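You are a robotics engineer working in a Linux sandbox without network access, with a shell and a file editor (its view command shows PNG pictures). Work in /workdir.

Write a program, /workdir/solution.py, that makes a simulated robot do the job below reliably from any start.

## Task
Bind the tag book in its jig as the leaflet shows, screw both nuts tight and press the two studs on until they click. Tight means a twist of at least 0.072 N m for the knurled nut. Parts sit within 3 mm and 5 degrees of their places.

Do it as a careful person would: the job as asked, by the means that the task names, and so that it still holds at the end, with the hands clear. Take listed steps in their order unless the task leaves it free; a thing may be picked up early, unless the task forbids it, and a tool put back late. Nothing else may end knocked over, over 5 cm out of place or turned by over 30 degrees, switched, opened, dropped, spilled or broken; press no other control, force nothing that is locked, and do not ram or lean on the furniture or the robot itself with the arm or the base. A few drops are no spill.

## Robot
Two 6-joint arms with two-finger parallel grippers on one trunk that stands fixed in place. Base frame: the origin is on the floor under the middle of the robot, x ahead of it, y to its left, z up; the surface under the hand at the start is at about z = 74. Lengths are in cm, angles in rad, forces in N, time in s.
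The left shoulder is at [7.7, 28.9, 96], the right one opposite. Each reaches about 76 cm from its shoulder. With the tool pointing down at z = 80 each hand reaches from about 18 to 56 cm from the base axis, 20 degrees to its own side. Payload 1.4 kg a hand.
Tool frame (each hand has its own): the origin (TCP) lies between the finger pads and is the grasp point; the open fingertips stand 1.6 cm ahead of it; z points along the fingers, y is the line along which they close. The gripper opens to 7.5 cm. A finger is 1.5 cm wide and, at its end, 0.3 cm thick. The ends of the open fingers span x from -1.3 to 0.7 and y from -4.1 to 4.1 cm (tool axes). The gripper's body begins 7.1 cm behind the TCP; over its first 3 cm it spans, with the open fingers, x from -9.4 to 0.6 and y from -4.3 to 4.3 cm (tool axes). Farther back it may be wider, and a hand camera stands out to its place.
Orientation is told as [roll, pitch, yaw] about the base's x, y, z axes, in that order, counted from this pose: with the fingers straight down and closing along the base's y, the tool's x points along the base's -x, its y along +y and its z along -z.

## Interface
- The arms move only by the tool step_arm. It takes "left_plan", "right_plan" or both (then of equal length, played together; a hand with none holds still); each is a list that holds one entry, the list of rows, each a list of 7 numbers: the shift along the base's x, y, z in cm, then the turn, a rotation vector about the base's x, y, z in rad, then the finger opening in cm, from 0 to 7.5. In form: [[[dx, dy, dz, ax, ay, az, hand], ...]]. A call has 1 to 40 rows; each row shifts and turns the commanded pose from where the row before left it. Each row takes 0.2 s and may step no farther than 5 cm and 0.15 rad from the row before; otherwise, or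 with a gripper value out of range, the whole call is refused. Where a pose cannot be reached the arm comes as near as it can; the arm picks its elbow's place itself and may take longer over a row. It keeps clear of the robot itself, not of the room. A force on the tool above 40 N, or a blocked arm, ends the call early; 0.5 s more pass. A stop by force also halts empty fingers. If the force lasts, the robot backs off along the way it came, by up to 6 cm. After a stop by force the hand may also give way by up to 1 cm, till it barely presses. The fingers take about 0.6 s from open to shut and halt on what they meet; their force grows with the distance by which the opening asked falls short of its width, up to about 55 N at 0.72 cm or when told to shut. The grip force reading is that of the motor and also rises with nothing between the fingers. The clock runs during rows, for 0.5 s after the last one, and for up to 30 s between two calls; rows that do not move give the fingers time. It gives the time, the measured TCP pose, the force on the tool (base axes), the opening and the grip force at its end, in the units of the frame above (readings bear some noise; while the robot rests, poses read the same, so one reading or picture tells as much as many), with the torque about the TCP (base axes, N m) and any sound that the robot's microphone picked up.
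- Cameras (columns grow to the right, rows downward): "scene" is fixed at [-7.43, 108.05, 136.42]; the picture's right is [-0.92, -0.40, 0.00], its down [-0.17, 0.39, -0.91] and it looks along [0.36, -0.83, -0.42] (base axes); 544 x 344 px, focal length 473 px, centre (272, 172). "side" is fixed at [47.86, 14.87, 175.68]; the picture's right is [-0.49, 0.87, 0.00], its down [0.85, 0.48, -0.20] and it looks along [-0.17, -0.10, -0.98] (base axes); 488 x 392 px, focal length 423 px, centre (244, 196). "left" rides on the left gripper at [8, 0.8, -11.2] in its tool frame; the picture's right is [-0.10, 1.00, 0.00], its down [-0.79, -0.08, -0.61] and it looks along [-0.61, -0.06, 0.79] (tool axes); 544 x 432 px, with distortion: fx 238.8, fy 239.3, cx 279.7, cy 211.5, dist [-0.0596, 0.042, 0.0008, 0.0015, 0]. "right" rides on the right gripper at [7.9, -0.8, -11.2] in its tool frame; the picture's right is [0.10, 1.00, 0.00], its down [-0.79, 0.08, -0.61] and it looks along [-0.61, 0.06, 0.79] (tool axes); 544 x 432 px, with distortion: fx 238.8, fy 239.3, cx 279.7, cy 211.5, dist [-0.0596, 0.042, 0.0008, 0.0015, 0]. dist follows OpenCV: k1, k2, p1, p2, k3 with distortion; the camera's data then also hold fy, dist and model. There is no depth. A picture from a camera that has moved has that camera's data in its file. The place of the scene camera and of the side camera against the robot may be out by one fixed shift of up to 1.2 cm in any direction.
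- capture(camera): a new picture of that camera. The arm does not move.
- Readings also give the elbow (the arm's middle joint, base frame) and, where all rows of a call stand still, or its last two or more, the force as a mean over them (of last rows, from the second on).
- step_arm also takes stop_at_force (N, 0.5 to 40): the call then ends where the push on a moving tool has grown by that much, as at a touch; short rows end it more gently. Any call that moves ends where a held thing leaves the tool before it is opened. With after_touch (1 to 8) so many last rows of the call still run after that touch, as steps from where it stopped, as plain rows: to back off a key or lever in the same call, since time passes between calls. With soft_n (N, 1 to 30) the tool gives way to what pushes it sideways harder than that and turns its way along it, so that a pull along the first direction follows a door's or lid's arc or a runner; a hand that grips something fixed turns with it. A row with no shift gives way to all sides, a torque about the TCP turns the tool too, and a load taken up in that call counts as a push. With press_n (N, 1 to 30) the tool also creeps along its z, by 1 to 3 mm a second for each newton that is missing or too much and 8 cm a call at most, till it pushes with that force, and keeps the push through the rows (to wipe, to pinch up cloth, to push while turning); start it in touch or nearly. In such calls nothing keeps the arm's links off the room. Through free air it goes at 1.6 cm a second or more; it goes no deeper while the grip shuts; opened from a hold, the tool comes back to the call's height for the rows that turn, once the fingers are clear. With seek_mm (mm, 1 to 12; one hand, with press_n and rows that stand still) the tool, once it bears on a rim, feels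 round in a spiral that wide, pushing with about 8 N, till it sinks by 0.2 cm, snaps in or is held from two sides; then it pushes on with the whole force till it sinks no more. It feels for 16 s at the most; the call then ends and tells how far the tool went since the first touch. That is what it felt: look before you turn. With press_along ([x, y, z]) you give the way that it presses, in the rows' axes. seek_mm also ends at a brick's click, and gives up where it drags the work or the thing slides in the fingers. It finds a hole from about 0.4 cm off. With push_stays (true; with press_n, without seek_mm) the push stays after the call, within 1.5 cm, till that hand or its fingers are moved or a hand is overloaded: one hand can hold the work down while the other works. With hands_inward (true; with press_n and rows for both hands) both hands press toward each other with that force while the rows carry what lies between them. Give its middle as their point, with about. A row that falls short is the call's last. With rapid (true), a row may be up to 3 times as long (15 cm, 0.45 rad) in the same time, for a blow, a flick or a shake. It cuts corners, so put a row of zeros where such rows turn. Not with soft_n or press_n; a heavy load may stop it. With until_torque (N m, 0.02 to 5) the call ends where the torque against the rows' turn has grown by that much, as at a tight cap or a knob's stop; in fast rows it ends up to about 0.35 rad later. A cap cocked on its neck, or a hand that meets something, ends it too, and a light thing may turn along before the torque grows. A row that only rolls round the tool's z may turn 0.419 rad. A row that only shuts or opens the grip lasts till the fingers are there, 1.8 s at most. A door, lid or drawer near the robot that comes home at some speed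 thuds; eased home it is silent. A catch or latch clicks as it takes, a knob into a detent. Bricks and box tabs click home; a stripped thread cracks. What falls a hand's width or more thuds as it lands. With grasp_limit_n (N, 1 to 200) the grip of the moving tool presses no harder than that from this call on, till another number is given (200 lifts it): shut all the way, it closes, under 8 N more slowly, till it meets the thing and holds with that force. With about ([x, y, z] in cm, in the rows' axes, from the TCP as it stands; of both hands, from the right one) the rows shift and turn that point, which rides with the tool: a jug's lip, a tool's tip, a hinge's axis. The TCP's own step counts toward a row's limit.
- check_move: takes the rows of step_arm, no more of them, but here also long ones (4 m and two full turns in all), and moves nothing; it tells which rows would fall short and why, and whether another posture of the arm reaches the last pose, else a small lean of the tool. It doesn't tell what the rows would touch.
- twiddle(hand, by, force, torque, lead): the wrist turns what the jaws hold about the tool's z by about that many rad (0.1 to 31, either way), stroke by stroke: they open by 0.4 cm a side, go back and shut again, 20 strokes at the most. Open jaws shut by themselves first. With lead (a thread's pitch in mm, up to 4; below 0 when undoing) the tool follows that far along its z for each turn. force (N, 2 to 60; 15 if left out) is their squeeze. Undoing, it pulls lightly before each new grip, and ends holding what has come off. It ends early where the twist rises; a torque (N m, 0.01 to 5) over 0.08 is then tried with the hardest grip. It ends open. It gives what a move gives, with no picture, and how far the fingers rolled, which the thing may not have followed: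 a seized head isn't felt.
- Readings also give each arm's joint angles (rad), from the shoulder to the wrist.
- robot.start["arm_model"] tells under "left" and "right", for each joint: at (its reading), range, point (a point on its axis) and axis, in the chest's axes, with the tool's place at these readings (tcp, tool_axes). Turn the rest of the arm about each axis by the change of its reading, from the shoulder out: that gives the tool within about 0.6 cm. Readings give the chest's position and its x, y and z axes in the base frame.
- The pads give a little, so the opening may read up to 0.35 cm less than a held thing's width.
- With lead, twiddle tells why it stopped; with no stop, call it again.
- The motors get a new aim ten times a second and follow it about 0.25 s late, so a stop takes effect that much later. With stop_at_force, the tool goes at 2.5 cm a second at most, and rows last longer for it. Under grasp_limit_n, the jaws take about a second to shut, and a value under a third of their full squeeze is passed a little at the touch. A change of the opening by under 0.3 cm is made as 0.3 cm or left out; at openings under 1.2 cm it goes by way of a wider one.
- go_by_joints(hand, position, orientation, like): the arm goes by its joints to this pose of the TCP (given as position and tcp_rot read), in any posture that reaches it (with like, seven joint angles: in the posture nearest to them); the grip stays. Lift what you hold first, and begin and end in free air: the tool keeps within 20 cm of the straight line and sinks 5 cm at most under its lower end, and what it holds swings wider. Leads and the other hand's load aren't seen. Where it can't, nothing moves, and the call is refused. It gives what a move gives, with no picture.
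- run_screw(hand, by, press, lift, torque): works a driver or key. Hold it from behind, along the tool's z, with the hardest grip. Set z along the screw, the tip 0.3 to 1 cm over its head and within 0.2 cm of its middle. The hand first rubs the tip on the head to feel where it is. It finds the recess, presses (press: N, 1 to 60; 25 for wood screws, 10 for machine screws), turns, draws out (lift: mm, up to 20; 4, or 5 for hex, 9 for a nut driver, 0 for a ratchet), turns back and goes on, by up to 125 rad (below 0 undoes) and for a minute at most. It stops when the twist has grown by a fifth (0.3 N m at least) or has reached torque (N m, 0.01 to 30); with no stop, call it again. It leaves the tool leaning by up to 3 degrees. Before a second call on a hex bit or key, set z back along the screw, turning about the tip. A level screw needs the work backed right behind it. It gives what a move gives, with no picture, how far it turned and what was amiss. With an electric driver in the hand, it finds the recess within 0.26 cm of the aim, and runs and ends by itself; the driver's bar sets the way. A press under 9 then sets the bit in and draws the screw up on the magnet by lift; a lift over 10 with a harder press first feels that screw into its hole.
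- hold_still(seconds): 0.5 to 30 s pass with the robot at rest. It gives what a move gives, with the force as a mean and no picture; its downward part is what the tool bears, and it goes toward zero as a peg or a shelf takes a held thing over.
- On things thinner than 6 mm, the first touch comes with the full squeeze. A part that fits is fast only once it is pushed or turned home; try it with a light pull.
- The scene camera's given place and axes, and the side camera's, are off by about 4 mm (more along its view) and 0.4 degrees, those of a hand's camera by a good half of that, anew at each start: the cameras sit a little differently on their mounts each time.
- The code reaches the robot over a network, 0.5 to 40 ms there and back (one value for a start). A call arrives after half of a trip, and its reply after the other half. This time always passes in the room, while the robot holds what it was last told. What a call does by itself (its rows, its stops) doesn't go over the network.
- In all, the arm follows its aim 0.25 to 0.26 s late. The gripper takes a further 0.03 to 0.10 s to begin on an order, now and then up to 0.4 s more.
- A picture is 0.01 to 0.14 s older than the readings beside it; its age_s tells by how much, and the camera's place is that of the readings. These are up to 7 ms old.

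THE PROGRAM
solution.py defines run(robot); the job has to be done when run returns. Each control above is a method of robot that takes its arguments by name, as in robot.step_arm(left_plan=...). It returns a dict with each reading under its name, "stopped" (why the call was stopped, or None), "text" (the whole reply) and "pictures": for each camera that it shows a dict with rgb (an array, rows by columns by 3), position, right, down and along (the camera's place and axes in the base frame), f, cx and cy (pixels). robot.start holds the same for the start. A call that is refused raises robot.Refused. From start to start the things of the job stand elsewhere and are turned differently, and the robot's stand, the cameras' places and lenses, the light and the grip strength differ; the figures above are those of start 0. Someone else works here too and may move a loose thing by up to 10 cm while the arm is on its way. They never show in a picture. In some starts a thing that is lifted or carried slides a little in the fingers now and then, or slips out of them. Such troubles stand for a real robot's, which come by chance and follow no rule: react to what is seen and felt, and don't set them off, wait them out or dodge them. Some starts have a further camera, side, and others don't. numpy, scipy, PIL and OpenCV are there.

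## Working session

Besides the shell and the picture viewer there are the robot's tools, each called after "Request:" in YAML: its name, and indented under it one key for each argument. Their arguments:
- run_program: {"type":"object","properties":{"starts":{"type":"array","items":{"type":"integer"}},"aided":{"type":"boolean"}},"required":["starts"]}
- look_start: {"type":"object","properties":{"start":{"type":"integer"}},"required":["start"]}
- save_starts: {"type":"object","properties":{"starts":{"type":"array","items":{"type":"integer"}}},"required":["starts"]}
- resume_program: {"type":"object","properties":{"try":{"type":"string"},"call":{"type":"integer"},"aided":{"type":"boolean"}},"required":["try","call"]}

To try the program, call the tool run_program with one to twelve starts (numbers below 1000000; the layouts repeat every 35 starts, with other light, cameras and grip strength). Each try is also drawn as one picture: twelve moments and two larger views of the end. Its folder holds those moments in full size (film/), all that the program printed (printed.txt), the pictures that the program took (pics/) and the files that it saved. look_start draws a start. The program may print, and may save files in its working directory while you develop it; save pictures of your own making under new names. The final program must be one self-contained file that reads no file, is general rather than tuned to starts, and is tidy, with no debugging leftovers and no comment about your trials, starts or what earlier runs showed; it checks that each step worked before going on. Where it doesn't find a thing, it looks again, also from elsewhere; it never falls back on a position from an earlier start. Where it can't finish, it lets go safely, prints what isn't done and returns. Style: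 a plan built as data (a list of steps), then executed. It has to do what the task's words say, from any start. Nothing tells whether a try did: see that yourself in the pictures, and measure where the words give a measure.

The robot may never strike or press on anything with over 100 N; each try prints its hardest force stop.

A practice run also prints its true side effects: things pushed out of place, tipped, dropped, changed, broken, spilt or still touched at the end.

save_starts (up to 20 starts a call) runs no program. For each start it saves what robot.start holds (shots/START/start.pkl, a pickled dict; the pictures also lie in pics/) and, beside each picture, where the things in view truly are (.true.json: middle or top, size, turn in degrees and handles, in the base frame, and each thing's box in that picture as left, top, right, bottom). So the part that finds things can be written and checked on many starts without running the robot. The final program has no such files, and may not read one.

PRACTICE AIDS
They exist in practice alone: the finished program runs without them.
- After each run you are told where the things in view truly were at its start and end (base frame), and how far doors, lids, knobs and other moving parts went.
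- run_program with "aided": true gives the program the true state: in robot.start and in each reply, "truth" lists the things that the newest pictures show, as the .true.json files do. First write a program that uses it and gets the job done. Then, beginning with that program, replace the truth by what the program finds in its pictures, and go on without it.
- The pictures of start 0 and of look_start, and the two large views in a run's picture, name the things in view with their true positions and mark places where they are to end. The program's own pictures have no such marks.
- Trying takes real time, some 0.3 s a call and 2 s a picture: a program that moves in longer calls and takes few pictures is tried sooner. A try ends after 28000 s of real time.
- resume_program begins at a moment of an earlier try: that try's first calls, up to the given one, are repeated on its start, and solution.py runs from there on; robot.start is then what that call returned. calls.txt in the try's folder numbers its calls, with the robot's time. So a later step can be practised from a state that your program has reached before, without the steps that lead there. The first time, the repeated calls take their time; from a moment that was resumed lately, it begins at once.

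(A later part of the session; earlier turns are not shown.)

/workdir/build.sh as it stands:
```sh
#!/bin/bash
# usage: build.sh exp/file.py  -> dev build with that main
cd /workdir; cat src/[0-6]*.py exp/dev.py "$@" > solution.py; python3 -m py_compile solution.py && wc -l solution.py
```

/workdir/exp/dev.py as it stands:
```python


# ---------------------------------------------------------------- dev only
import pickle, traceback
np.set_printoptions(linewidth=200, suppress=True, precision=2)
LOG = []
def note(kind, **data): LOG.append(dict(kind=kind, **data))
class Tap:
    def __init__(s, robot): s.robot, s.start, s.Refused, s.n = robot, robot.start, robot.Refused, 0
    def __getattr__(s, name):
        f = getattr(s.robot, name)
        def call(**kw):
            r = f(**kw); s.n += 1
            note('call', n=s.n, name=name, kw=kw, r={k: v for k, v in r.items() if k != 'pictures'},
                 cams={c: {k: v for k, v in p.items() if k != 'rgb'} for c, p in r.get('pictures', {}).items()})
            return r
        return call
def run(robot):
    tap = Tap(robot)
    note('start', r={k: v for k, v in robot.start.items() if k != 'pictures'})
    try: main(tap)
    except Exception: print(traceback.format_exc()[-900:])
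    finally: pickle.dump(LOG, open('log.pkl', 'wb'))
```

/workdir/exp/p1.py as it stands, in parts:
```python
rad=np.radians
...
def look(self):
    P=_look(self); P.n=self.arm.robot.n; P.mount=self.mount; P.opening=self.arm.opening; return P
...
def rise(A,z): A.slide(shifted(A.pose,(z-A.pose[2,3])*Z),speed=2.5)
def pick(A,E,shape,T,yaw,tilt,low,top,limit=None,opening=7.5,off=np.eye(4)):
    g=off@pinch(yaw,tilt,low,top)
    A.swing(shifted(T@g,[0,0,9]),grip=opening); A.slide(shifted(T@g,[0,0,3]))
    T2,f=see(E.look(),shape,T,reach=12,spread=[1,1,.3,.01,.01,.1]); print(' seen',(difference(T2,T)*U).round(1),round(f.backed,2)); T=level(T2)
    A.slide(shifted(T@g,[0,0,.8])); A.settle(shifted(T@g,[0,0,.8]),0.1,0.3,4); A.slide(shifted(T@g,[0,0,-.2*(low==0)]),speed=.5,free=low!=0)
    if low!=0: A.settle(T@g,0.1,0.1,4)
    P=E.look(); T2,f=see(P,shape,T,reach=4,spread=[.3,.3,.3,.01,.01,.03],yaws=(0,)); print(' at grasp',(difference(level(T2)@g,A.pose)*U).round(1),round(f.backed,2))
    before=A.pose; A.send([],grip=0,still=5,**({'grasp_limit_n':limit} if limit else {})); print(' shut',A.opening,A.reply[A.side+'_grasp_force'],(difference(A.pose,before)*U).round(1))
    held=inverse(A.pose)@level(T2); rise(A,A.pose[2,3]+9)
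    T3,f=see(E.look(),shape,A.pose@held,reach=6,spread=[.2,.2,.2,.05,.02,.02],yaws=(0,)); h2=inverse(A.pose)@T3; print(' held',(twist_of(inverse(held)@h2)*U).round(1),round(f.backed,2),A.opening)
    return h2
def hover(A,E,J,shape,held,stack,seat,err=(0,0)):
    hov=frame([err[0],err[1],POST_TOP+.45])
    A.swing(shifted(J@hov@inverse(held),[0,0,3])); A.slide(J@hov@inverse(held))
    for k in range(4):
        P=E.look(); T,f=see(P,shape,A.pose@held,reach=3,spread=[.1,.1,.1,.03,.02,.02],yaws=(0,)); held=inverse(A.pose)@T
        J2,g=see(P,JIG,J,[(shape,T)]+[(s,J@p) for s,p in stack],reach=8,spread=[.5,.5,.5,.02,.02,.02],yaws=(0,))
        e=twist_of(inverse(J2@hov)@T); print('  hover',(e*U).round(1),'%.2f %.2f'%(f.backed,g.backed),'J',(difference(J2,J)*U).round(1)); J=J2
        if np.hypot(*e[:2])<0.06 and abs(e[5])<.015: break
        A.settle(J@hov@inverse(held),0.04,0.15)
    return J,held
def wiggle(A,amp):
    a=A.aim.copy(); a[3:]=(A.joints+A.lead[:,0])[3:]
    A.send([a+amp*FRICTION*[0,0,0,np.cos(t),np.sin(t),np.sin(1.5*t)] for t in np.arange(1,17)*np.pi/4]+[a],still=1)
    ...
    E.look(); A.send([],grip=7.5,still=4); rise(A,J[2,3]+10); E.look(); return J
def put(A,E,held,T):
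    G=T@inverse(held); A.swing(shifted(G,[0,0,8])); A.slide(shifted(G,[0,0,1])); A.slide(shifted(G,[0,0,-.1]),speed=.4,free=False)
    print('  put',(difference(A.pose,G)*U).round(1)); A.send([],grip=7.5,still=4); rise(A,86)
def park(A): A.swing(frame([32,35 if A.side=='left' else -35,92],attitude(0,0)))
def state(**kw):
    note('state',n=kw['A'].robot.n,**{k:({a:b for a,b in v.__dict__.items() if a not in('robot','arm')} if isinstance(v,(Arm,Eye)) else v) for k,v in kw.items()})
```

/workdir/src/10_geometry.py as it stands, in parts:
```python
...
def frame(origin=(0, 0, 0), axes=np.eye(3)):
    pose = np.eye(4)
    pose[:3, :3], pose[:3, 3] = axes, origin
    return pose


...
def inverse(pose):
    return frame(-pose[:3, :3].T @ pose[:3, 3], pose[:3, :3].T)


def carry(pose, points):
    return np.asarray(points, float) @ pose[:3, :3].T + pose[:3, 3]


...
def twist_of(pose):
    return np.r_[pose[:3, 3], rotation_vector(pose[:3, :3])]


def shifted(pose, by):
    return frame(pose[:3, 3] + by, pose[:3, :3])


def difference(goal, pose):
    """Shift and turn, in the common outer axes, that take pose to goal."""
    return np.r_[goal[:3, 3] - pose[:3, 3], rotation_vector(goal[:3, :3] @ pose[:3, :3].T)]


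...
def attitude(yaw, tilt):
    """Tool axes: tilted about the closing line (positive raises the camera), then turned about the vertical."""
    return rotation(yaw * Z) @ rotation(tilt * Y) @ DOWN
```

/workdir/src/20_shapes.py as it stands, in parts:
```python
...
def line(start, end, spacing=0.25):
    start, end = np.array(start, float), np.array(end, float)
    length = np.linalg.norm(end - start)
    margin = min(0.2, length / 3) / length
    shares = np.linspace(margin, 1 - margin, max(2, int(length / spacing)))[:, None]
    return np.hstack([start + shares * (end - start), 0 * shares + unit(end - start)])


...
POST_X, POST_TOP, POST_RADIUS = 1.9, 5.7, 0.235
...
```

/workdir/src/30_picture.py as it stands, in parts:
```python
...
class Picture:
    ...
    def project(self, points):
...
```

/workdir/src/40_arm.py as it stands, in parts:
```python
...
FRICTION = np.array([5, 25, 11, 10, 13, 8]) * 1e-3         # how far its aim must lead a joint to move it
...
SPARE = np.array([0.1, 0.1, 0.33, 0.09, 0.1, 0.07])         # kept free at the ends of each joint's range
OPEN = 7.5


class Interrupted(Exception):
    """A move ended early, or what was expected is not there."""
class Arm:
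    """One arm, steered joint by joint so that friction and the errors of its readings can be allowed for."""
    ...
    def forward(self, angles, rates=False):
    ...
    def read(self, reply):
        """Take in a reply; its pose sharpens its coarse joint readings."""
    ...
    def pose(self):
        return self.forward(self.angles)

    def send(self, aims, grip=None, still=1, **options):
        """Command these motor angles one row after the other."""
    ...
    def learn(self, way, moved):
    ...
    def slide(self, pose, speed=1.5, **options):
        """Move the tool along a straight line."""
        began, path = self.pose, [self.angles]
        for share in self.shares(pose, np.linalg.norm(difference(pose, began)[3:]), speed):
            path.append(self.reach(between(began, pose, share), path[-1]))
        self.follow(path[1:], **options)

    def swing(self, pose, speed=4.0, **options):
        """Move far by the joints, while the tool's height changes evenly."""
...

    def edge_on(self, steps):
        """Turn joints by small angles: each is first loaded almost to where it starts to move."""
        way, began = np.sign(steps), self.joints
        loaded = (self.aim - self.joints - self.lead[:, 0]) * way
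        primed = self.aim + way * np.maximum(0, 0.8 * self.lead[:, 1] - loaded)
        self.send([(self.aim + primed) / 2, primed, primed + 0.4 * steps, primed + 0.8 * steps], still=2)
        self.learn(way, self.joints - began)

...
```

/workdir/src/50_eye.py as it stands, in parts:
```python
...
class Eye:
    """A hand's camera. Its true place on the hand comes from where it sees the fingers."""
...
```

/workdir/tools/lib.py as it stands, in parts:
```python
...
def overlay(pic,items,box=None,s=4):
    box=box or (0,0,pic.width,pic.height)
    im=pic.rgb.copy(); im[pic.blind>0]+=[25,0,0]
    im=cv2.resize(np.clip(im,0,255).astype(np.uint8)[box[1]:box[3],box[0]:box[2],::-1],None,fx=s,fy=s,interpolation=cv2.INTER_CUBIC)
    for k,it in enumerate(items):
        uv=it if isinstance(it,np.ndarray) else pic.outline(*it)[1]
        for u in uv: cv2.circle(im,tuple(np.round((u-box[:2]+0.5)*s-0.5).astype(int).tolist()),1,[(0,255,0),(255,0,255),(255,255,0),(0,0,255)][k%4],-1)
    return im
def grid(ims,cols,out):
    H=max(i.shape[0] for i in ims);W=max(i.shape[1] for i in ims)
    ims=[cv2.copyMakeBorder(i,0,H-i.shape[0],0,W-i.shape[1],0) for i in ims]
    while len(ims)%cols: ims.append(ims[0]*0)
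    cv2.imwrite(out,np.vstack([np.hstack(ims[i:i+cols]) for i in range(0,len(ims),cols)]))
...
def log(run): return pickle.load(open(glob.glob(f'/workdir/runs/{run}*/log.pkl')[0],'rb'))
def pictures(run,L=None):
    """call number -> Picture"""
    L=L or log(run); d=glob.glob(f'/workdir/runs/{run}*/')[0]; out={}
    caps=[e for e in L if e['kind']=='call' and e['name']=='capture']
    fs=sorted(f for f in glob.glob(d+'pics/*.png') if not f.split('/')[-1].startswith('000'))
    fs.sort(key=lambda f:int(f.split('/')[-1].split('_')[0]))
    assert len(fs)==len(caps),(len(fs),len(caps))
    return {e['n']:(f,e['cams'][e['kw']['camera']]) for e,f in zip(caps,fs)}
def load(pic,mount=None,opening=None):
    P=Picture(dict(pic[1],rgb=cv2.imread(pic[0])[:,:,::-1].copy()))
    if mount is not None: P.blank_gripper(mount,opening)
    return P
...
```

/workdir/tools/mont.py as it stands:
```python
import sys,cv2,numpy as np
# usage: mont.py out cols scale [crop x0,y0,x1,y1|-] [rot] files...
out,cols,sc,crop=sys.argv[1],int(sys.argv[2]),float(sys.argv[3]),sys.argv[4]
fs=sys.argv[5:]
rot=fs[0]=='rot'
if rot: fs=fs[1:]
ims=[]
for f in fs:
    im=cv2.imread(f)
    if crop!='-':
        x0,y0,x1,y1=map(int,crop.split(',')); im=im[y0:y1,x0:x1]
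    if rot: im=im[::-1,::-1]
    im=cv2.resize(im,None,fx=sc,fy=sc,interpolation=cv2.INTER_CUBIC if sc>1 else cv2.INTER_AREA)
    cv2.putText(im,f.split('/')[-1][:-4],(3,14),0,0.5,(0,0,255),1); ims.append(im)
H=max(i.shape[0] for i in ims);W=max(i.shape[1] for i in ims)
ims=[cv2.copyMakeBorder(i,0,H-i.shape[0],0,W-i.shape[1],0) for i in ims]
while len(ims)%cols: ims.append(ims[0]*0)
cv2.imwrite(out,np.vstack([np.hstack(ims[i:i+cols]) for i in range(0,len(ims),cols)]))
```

```bash
cd /workdir; python3 - <<'E'
s=open('src/40_arm.py').read()
a=s.index('    def edge_on(')
s=s[:a]+'''    def fine_steps(self, pose, joints, height=0.5):
        """The turns of these joints that best take the tool to a pose; its tilt gives way."""
        weights = np.array([1, 1, height, 0.5, 0.5, 5])
        reached, rates = self.forward(self.angles, True)
        steps = np.zeros(6)
        steps[joints] = np.linalg.lstsq((rates * weights[:, None])[:, joints], difference(pose, reached) * weights,
                                        rcond=None)[0]
        return steps

    def creep(self, pose, joints, height=0.5, free=True):
        """One short step toward a pose. Each joint is first loaded almost to where it starts to move."""
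        steps = self.fine_steps(pose, joints, height)
        steps *= np.abs(steps) > FINEST
        way, began = np.sign(steps), self.joints
        loaded = (self.aim - self.joints - self.lead[:, 0]) * way
        primed = self.aim + way * np.maximum(0, 0.8 * self.lead[:, 1] - loaded)
        self.send([(self.aim + primed) / 2, primed, primed + 0.4 * steps, primed + 0.8 * steps], still=2)
        if free:
            self.learn(way, self.joints - began)

    def settle(self, pose, within=0.05, height=0.1, tries=8):
        """Creep up on a pose with the joints that move most finely."""
        for _ in range(tries):
            error = difference(pose, self.pose)
            level = abs(error[2]) < height
            if level and np.linalg.norm(error[[0, 1, 5]] * [1, 1, 4]) < within:
                return
            self.creep(pose, WRIST, 0) if level else self.creep(pose, LIFT_AND_WRIST)

    def leads_for(self, force):
        """How far their aims must lead the joints for the tool to push with this force."""
        return self.forward(self.angles, True)[1][:3].T @ force / 100 / STIFFNESS

    def borne(self):
        """The downward push that the lifting joint has beyond its friction."""
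        return (self.aim[1] - self.joints[1] - self.lead[1].sum()) / self.leads_for(-Z)[1]

    def sink(self, pose, push=2.5):
        """Lower the tool to a pose in short steps that keep to its line. False if something bears it before."""
        for _ in range(30):
            gap = self.pose[2, 3] - pose[2, 3]
            if gap < 0.05:
                return True
            if self.borne() > push:
                break
            self.creep(shifted(pose, max(0, gap - 0.25) * Z), LIFT_AND_WRIST, free=False)
        return False

    def bearing(self, pose, push):
        """Aims that press straight down with this push and draw the wrist toward the line through the pose."""
        aim = self.joints + self.lead[:, 0] + self.leads_for(-push * Z) + self.fine_steps(pose, WRIST, 0)
        aim[1] += self.lead[1, 1]
        return aim

    def rub(self, pose, heading, push, side):
        """Bear down and rub once to and fro across the line through the pose."""
        middle = self.bearing(pose, push)
        stroke = self.leads_for(side * np.array([np.cos(heading), np.sin(heading), 0])) * [0, 0, 0, 1, 1, 1]
        stroke += FRICTION * np.tanh(stroke / 0.01)
        self.send([middle + share * stroke for share in (0.5, 1, 1, 0, -0.5, -1, -1, 0)])

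    def relax(self):
        """Take the load off all joints."""
        self.send([self.joints + self.lead[:, 0]], still=0)
'''
s=s.replace("OPEN = 7.5\n","""STIFFNESS = np.array([100, 100, 100, 7, 7, 7])              # N m per rad of lead
FINEST = np.array([1, 1, 1, 1, 1.2, 3]) * 1e-3              # smaller turns are left out
WRIST, LIFT_AND_WRIST = [3, 4, 5], [1, 3, 4, 5]
OPEN = 7.5
""")
open('src/40_arm.py','w').write(s)
s=open('exp/p1.py').read()
a=s.index("def wiggle("); b=s.index("def put(")
s=s[:a]+'''def work(A,G,ok,now,n=14):
    A.sink(G); print('  down',now(),end='')
    for k in range(n):
        if A.pose[2,3]<G[2,3]+ok: print(' rubs',k,now()); return
        A.rub(G,np.pi/4+k*1.18,1.5+.1*k,1+.08*k)
    print(now()); raise Interrupted('stuck')
def thread(A,E,J,shape,held,stack,seat):
    J,held=hover(A,E,J,shape,held,stack,seat)
    at=lambda z:J@frame([0,0,z])@inverse(held)
    now=lambda:(twist_of(inverse(J)@A.pose@held)*U-[0,0,POST_TOP*10,0,0,0]).round(1)
    work(A,at(POST_TOP-.5),.22,now)
    if seat<POST_TOP-1.2: work(A,at(POST_TOP-1.4),.25,now)
    if seat+.3<POST_TOP-1.4:
        A.slide(at(seat+.3),speed=.6,free=False); print('  low',now(),round((seat+.3-POST_TOP)*10),A.reply['left_ft_force'])
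        if now()[2]>(seat+.9-POST_TOP)*10: raise Interrupted('stuck low')
    A.relax(); A.send([],grip=7.5,still=4); rise(A,J[2,3]+10); E.look(); return J
'''+s[b:]
s=s.replace("print('  hover',(e*U).round(1),'%.2f %.2f'%(f.backed,g.backed),'J',(difference(J2,J)*U).round(1)); J=J2","J=J2").replace("    return J,held\n","    print('  hover',k,(e*U).round(1),'%.2f %.2f'%(f.backed,g.backed)); return J,held\n")
s=s.replace("print('  put',(difference(A.pose,G)*U).round(1)); A.send","print('  put',(difference(A.pose,G)*U).round(1)); A.relax(); A.send")
s=s.replace("; print(' seen',(difference(T2,T)*U).round(1),round(f.backed,2)); T=level","; T=level").replace("; print(' shut',A.opening,A.reply[A.side+'_grasp_force'],(difference(A.pose,before)*U).round(1))","")
open('exp/p1.py','w').write(s)
E
./build.sh exp/p1.py exp/x5.py
```

```text
735 solution.py
```

Request:
run_program:
  starts: [0]
  aided: true

```text
start 0: the program ran to its end; ended at 715 s after 428 calls; force stops 0; side effects: none; picture: runs/014_start0/film.png
truly, at the start (base frame, cm): spacer bar middle [46.1, 40.1, 75.0], turned -91.0 degrees; pink page middle [46.8, 28.9, 76.0], turned -87.0 degrees; spacer bar middle [34.5, -25.5, 75.0], turned -105.0 degrees; cream page middle [37.2, -14.6, 76.0], turned -104.0 degrees; spacer bar middle [36.9, 39.6, 75.0], turned -85.0 degrees; gold page middle [37.6, 28.4, 76.0], turned -87.0 degrees; spacer bar middle [43.4, -27.7, 75.0], turned -99.0 degrees; teal front cover middle [46.1, -16.8, 75.9], turned -104.0 degrees; knurled nut middle [52.9, 26.3, 75.3], turned -87.0 degrees; knurled nut middle [52.6, -15.4, 75.3], turned -104.0 degrees; red rose stud middle [53.2, 32.9, 75.6], turned -87.0 degrees; blue jewel stud middle [51.6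, -21.8, 75.3], turned -104.0 degrees; back cover middle [47.0, 6.0, 78.2], turned -90.0 degrees; binding jig middle [47.0, 6.0, 74.8], turned -90.0 degrees; cover tray middle [42.2, -20.0, 74.7], turned -104.0 degrees; page tray middle [43.5, 32.7, 74.7], turned -87.0 degrees
truly, at the end (base frame, cm): spacer bar middle [47.1, 11.2, 76.2], turned -90.0 degrees; pink page middle [47.0, 6.0, 77.1], turned -90.0 degrees; spacer bar middle [47.0, 11.3, 78.3], turned -90.0 degrees; cream page middle [47.0, 6.0, 78.2], turned -90.0 degrees; spacer bar middle [47.0, 11.2, 77.3], turned -90.0 degrees; gold page middle [47.0, 6.0, 79.3], turned -90.0 degrees; spacer bar middle [47.0, 11.2, 79.4], turned -90.0 degrees; teal front cover middle [46.9, 6.0, 80.3], turned -91.0 degrees; knurled nut middle [52.9, 26.3, 75.3], turned -87.0 degrees; knurled nut middle [52.7, -15.4, 75.3], turned -104.0 degrees; red rose stud middle [53.2, 32.8, 75.6], turned -87.0 degrees; blue jewel stud middle [51.6, -21.8, 75.3], turned -104.0 degrees; back cover middle [47.0, 6.0, 78.2], turned -90.0 degrees; binding jig middle [47.0, 6.0, 74.8], turned -90.0 degrees; tag book leaflet middle [69.4, 4.4, 87.3], turned -91.0 degrees; page tray middle [43.5, 32.7, 74.7], turned -87.0 degrees
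 -6.4  3.4  2.3] rubs 0 [-0.9  0.2 -6.  -6.4  3.4  2.3]
  down [ 1.  -0.9 -8.6 -5.5  0.   1.1] rubs 2 [ -0.2  -0.  -13.5   1.8  10.2   1.1]
  low [  0.7  -1.  -38.5  -0.6   2.3  -0.4] -38 [1.1, -0.2, 3.0]
cream 129
 at grasp [-0.2  1.7 -0.6 -4.6  3.7 -5.8] 0.81
 held [  0.6   0.5   0.    9.4 -21.7   0.2] 0.7 5.46
  put [-0.7  0.   2.  -2.7  0.7 -0.2]
 at grasp [ 0.9 -0.8 -1.8 -4.9 -2.   0.9] 0.8
 held [ 1.8 -1.5  0.2 -0.6 -0.6 -5. ] 0.74 5.51
  hover 2 [  0.5   0.1   0.6 -21.4  -6.4  -0.9] 0.80 0.89
  down [ -0.7   0.3  -4.5 -19.1   8.1  -0.3] rubs 0 [ -0.7   0.3  -4.5 -19.1   8.1  -0.3]
  down [  0.4  -0.3  -8.8 -20.4   8.2  -0.2] rubs 6 [ -2.7   1.  -12.4 -13.5  27.6  -2.2]
  low [  0.7   0.4 -26.8  -4.7   0.1   2.4] -30 [-0.1, 1.4, 2.4]
spacer 195
 at grasp [-0.2  0.1  0.2 -1.5  1.1  2. ] 0.94
 held [ 2.2  1.1 -0.3 -7.6 -1.4  1.8] 0.85 5.51
  put [-0.4 -0.4  0.3 -5.3  2.4  3.3]
 at grasp [-0.3 -0.1  0.2  1.9  6.1  3.3] 0.95
 held [ 0.2 -0.3 -0.2  4.3  0.  -0. ] 1.0 5.51
  hover 3 [ 0.6  0.5  0.8 12.9 -7.  -1.5] 0.98 0.94
  down [-0.2  0.3 -4.8 12.8  6.6  0.5] rubs 0 [-0.2  0.3 -4.8 12.8  6.6  0.5]
  down [ 0.8 -0.2 -7.4 11.5  3.8  0.5] rubs 3 [  0.2   1.  -11.7  16.9   6.    1. ]
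  low [ -1.   -0.1 -25.8   4.2  -1.5   0.6] -26 [0.9, -1.4, 2.2]
gold 273
 at grasp [ 0.6  0.5  0.3  0.2 -3.   2.9] 0.84
 held [-0.7 -0.9  1.1 13.2  9.   4.4] 0.8 5.51
  hover 2 [ -0.2   0.3   0.3 -33.9  12.2   0.9] 0.84 0.88
  down [ -1.   -0.2  -6.4 -35.8  24.6  -0.9] rubs 0 [ -1.   -0.2  -6.4 -35.8  24.6  -0.9]
  down [ -0.5  -0.5  -9.4 -36.2  26.4  -2.7] rubs 1 [ -1.2   0.7 -16.6 -29.9  34.5  -1.2]
  low [  0.1   1.2 -18.7  -5.1   1.7   0.8] -18 [8.3, -2.4, -1.5]
spacer 318
 at grasp [ 0.2 -0.2  0.6 -0.1 -0.3 -1.5] 0.98
 held [ -1.1   0.3  -0.7 -17.1   2.5   0.5] 0.96 5.51
  put [-0.4  0.5  0.9 -1.3 -1.4  3.1]
 at grasp [ 0.4  0.6  0.7 -0.6  7.3 -7. ] 0.92
 held [-1.4  0.1 -0.   4.  -1.6 -0.7] 0.96 5.51
  hover 0 [ 0.  -0.   0.7  6.9  2.2 -2.3] 0.95 0.89
  down [-1.3  0.9 -5.3 10.4 12.  -2.1] rubs 0 [-1.3  0.9 -5.3 10.4 12.  -2.1]
  down [ 0.9 -0.2 -9.1  6.8  7.4 -1.9] rubs 8 [  0.7  -0.7 -13.8   6.7  13.6  -2. ]
teal 377
 at grasp [ 1.   0.8 -0.6 -2.7 -5.2  1.4] 0.86
 held [-0.5  0.4  0.4  3.6 15.1  0.2] 0.76 5.46
  put [-0.6  1.1  2.   2.  -2.8  2.9]
 at grasp [ 0.9 -1.1 -2.1 -1.6 -2.8  0.3] 0.86
 held [ 1.  -0.8  0.  -1.6 -1.1 -2.8] 0.79 5.51
  hover 1 [ 0.1 -0.1 -1.  -0.8 -6.2  3.6] 0.84 0.90
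  down [-0.3  0.5 -5.8  8.2  0.3 -2.6] rubs 0 [-0.3  0.5 -5.8  8.2  0.3 -2.6]
```

```bash
cd /workdir; head -n -22 runs/014*/printed.txt | cut -c1-130 | head -70
```

```text
right cal 0.63 [  0.     5.4    3.26  -6.81 -20.59  29.91] [47.04 12.12 75.42] [np.float64(0.94), np.float64(0.91), np.float64(0.9
left cal 0.58 [  0.     1.71  -4.67 -16.76 -33.96  26.36] [47.44 10.38 75.38] [np.float64(0.95), np.float64(0.98), np.float64(0.91
spacer 14
 at grasp [-0.5 -0.  -0.2  0.6 -0.8 -0.2] 0.99
 held [-0.1 -0.  -0.1 12.6  1.4 -1.4] 0.84 5.51
  hover 2 [ -0.2   0.5   0.4 -10.6  15.6   0.7] 0.85 0.89
  down [  1.6  -0.7   0.3 -14.5  14.2   0.5] rubs 2 [ -1.1  -0.6  -6.8 -14.5  27.7   0. ]
  down [  0.8  -0.7  -8.5 -14.4  23.3   0.8] rubs 2 [  0.2  -0.8 -13.1 -14.6  28.    0.7]
  low [ -0.5  -0.2 -50.9  -3.9   2.8   4.9] -50 [0.4, 0.4, 2.8]
pink 63
 at grasp [ 0.6 -0.3  0.3  1.7 -1.7 -2.6] 0.85
 held [-0.4 -1.9 -0.2  5.1  4.5  5.1] 0.69 5.51
  hover 1 [ 0.1  0.6 -0.8 -5.3  9.3 -0.9] 0.86 0.87
  down [-0.5  0.1 -6.5 -7.3 19.9 -1.5] rubs 0 [-0.5  0.1 -6.5 -7.3 19.9 -1.5]
  down [ -0.5   0.2 -16.9  -3.8  28.6  -1.3] rubs 0 [ -0.5   0.2 -16.9  -3.8  28.6  -1.3]
  low [ -0.4   0.1 -42.   -2.9   3.3   5.6] -42 [4.4, -0.7, 5.5]
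spacer 100
 at grasp [ 0.6 -0.5  0.6  4.  -5.1  2.7] 1.0
 held [-0.5 -0.2 -0.  19.6  2.4  1.3] 0.78 5.51
  hover 0 [ -0.1  -0.3   1.8 -14.1  -5.2   3.3] 0.93 0.97
  down [-0.9  0.2 -6.  -6.4  3.4  2.3] rubs 0 [-0.9  0.2 -6.  -6.4  3.4  2.3]
  down [ 1.  -0.9 -8.6 -5.5  0.   1.1] rubs 2 [ -0.2  -0.  -13.5   1.8  10.2   1.1]
  low [  0.7  -1.  -38.5  -0.6   2.3  -0.4] -38 [1.1, -0.2, 3.0]
cream 129
 at grasp [-0.2  1.7 -0.6 -4.6  3.7 -5.8] 0.81
 held [  0.6   0.5   0.    9.4 -21.7   0.2] 0.7 5.46
  put [-0.7  0.   2.  -2.7  0.7 -0.2]
 at grasp [ 0.9 -0.8 -1.8 -4.9 -2.   0.9] 0.8
 held [ 1.8 -1.5  0.2 -0.6 -0.6 -5. ] 0.74 5.51
  hover 2 [  0.5   0.1   0.6 -21.4  -6.4  -0.9] 0.80 0.89
  down [ -0.7   0.3  -4.5 -19.1   8.1  -0.3] rubs 0 [ -0.7   0.3  -4.5 -19.1   8.1  -0.3]
  down [  0.4  -0.3  -8.8 -20.4   8.2  -0.2] rubs 6 [ -2.7   1.  -12.4 -13.5  27.6  -2.2]
  low [  0.7   0.4 -26.8  -4.7   0.1   2.4] -30 [-0.1, 1.4, 2.4]
spacer 195
 at grasp [-0.2  0.1  0.2 -1.5  1.1  2. ] 0.94
 held [ 2.2  1.1 -0.3 -7.6 -1.4  1.8] 0.85 5.51
  put [-0.4 -0.4  0.3 -5.3  2.4  3.3]
 at grasp [-0.3 -0.1  0.2  1.9  6.1  3.3] 0.95
 held [ 0.2 -0.3 -0.2  4.3  0.  -0. ] 1.0 5.51
  hover 3 [ 0.6  0.5  0.8 12.9 -7.  -1.5] 0.98 0.94
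  down [-0.2  0.3 -4.8 12.8  6.6  0.5] rubs 0 [-0.2  0.3 -4.8 12.8  6.6  0.5]
  down [ 0.8 -0.2 -7.4 11.5  3.8  0.5] rubs 3 [  0.2   1.  -11.7  16.9   6.    1. ]
  low [ -1.   -0.1 -25.8   4.2  -1.5   0.6] -26 [0.9, -1.4, 2.2]
gold 273
 at grasp [ 0.6  0.5  0.3  0.2 -3.   2.9] 0.84
```

```bash
cd /workdir; cd runs/014*/pics; f=($(ls *_left.png | sort -n)); echo ${#f[@]}; python3 /workdir/tools/mont.py /workdir/v/a.png 3 2.5 170,70,370,290 rot ${f[8]} ${f[15]} ${f[30]} ${f[-8]} ${f[-2]} ${f[-1]}
```

```text
55
```

View /workdir/v/a.png

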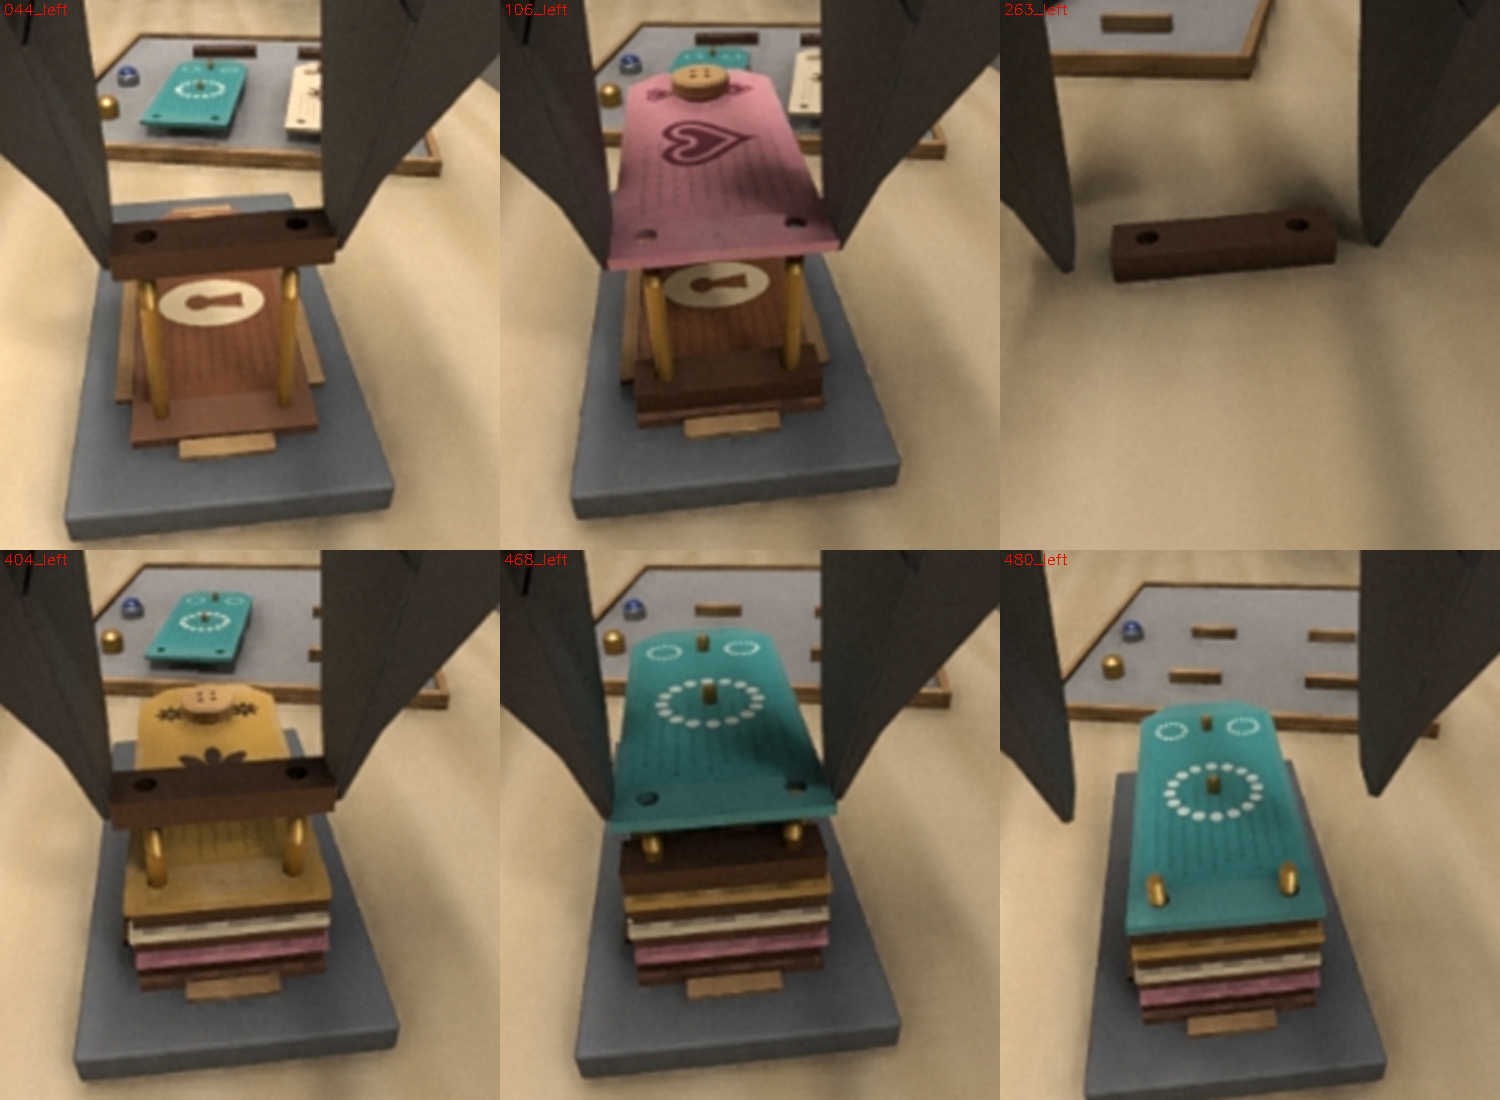

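```bash
cd /workdir; tail -3 runs/014*/calls.txt; cat >> exp/p1.py <<'E'
def restore(robot,run,k=-1):
    import glob
    S=[e for e in pickle.load(open(glob.glob('/workdir/runs/%s*/log.pkl'%run)[0],'rb')) if e['kind']=='state'][k]; out={}
    for a,e in (('A','E'),('B','F')):
        A=Arm.__new__(Arm); A.__dict__.update(S[a]); A.robot=robot; E=Eye.__new__(Eye); E.__dict__.update(S[e]); E.arm=A; out[a]=A; out[e]=E
    return out['A'],out['E'],out['B'],out['F'],S['J'],S['JB']
E
cat > exp/x7.py <<'E'
def main(robot):
    A,E,B,F,J,JB=restore(robot,'014')
    for arm,eye,c,s in ((A,E,[53.5,28.8,74.6],1),(B,F,[52,-17.5,74.6],-1)):
        for yaw,tilt,d in ((0,-20,[-1,0,6]),(0,-30,[0,-2,3.5]),(0,-5,[0,2,4.5]),(-40*s,-20,[-1,1*s,4.5]),(20*s,-35,[-1,0,4])):
            arm.swing(frame(np.add(c,d)+[0,0,3],attitude(rad(yaw),rad(tilt)))); arm.slide(shifted(arm.pose,[0,0,-3])); P=eye.look(); note('view',n=P.n,camera=P.camera,mount=P.mount,opening=P.opening)
        rise(arm,86); park(arm)
    state(A=A,E=E,B=B,F=F,J=J,JB=JB)
E
./build.sh exp/p1.py exp/x7.py
```

```text
426 713.4 s step_arm
427 714.7 s step_arm
428 714.8 s capture
730 solution.py
```

Request:
resume_program:
  try: "014_start0"
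  call: 428
  aided: true

```text
start 0: the program ran to its end; ended at 772 s after 34 calls; force stops 0; side effects: none; picture: runs/015_start0/film.png
truly, at the start (base frame, cm): spacer bar middle [46.1, 40.1, 75.0], turned -91.0 degrees; pink page middle [46.8, 28.9, 76.0], turned -87.0 degrees; spacer bar middle [34.5, -25.5, 75.0], turned -105.0 degrees; cream page middle [37.2, -14.6, 76.0], turned -104.0 degrees; spacer bar middle [36.9, 39.6, 75.0], turned -85.0 degrees; gold page middle [37.6, 28.4, 76.0], turned -87.0 degrees; spacer bar middle [43.4, -27.7, 75.0], turned -99.0 degrees; teal front cover middle [46.1, -16.8, 75.9], turned -104.0 degrees; knurled nut middle [52.9, 26.3, 75.3], turned -87.0 degrees; knurled nut middle [52.6, -15.4, 75.3], turned -104.0 degrees; red rose stud middle [53.2, 32.9, 75.6], turned -87.0 degrees; blue jewel stud middle [51.6, -21.8, 75.3], turned -104.0 degrees; back cover middle [47.0, 6.0, 78.2], turned -90.0 degrees; binding jig middle [47.0, 6.0, 74.8], turned -90.0 degrees; cover tray middle [42.2, -20.0, 74.7], turned -104.0 degrees; page tray middle [43.5, 32.7, 74.7], turned -87.0 degrees
truly, at the end (base frame, cm): spacer bar middle [47.1, 11.2, 76.2], turned -90.0 degrees; pink page middle [47.0, 6.0, 77.1], turned -90.0 degrees; spacer bar middle [47.0, 11.3, 78.3], turned -90.0 degrees; cream page middle [47.0, 6.0, 78.2], turned -90.0 degrees; spacer bar middle [47.0, 11.2, 77.3], turned -90.0 degrees; gold page middle [47.0, 6.0, 79.3], turned -90.0 degrees; spacer bar middle [47.0, 11.2, 79.4], turned -90.0 degrees; teal front cover middle [46.9, 6.0, 80.3], turned -91.0 degrees; knurled nut middle [52.9, 26.3, 75.3], turned -87.0 degrees; knurled nut middle [52.7, -15.4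, 75.3], turned -104.0 degrees; red rose stud middle [53.2, 32.8, 75.6], turned -87.0 degrees; blue jewel stud middle [51.6, -21.8, 75.3], turned -104.0 degrees; page tray middle [43.5, 32.7, 74.7], turned -87.0 degrees; cover tray middle [42.3, -20.0, 74.7], turned -104.0 degrees; back cover middle [47.0, 6.0, 78.2], turned -90.0 degrees; binding jig middle [47.0, 6.0, 74.8], turned -90.0 degrees
```

```bash
cd /workdir/tools; ls ../runs/015*/pics | grep png | tr '\n' ' '; cat > c1.py <<'E'
from lib import *
L=log('015'); pics=pictures('015',L); V=[e for e in L if e['kind']=='view']; ims=[]
T={'l':[(53.35,25.5,75.3),(53.7,32.1,75.6)],'r':[(52.4,-14.5,75.3),(51.3,-20.9,75.3)]}
for k in (0,1):
  for h,vs in (('l',V[:5]),('r',V[5:])):
    for e in vs:
        P=load(pics[e['n']]); u=P.project(carry(inverse(e['camera']),[T[h][k]]))[0].astype(int)
        ims.append(overlay(P,[],(u[0]-30,u[1]-30,u[0]+30,u[1]+30),5)[::-1,::-1])
grid(ims,5,'../v/a.png')
E
python3 c1.py
```

```text
481_left.png 484_left.png 487_left.png 490_left.png 493_left.png 496_left.png 501_right.png 505_right.png 508_right.png 511_right.png 514_right.png Traceback (most recent call last):
  File "/workdir/tools/c1.py", line 2, in <module>
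    L=log('015'); pics=pictures('015',L); V=[e for e in L if e['kind']=='view']; ims=[]
                       ~~~~~~~~^^^^^^^^^
  File "/workdir/tools/lib.py", line 34, in pictures
    assert len(fs)==len(caps),(len(fs),len(caps))
           ^^^^^^^^^^^^^^^^^^
AssertionError: (11, 10)
```

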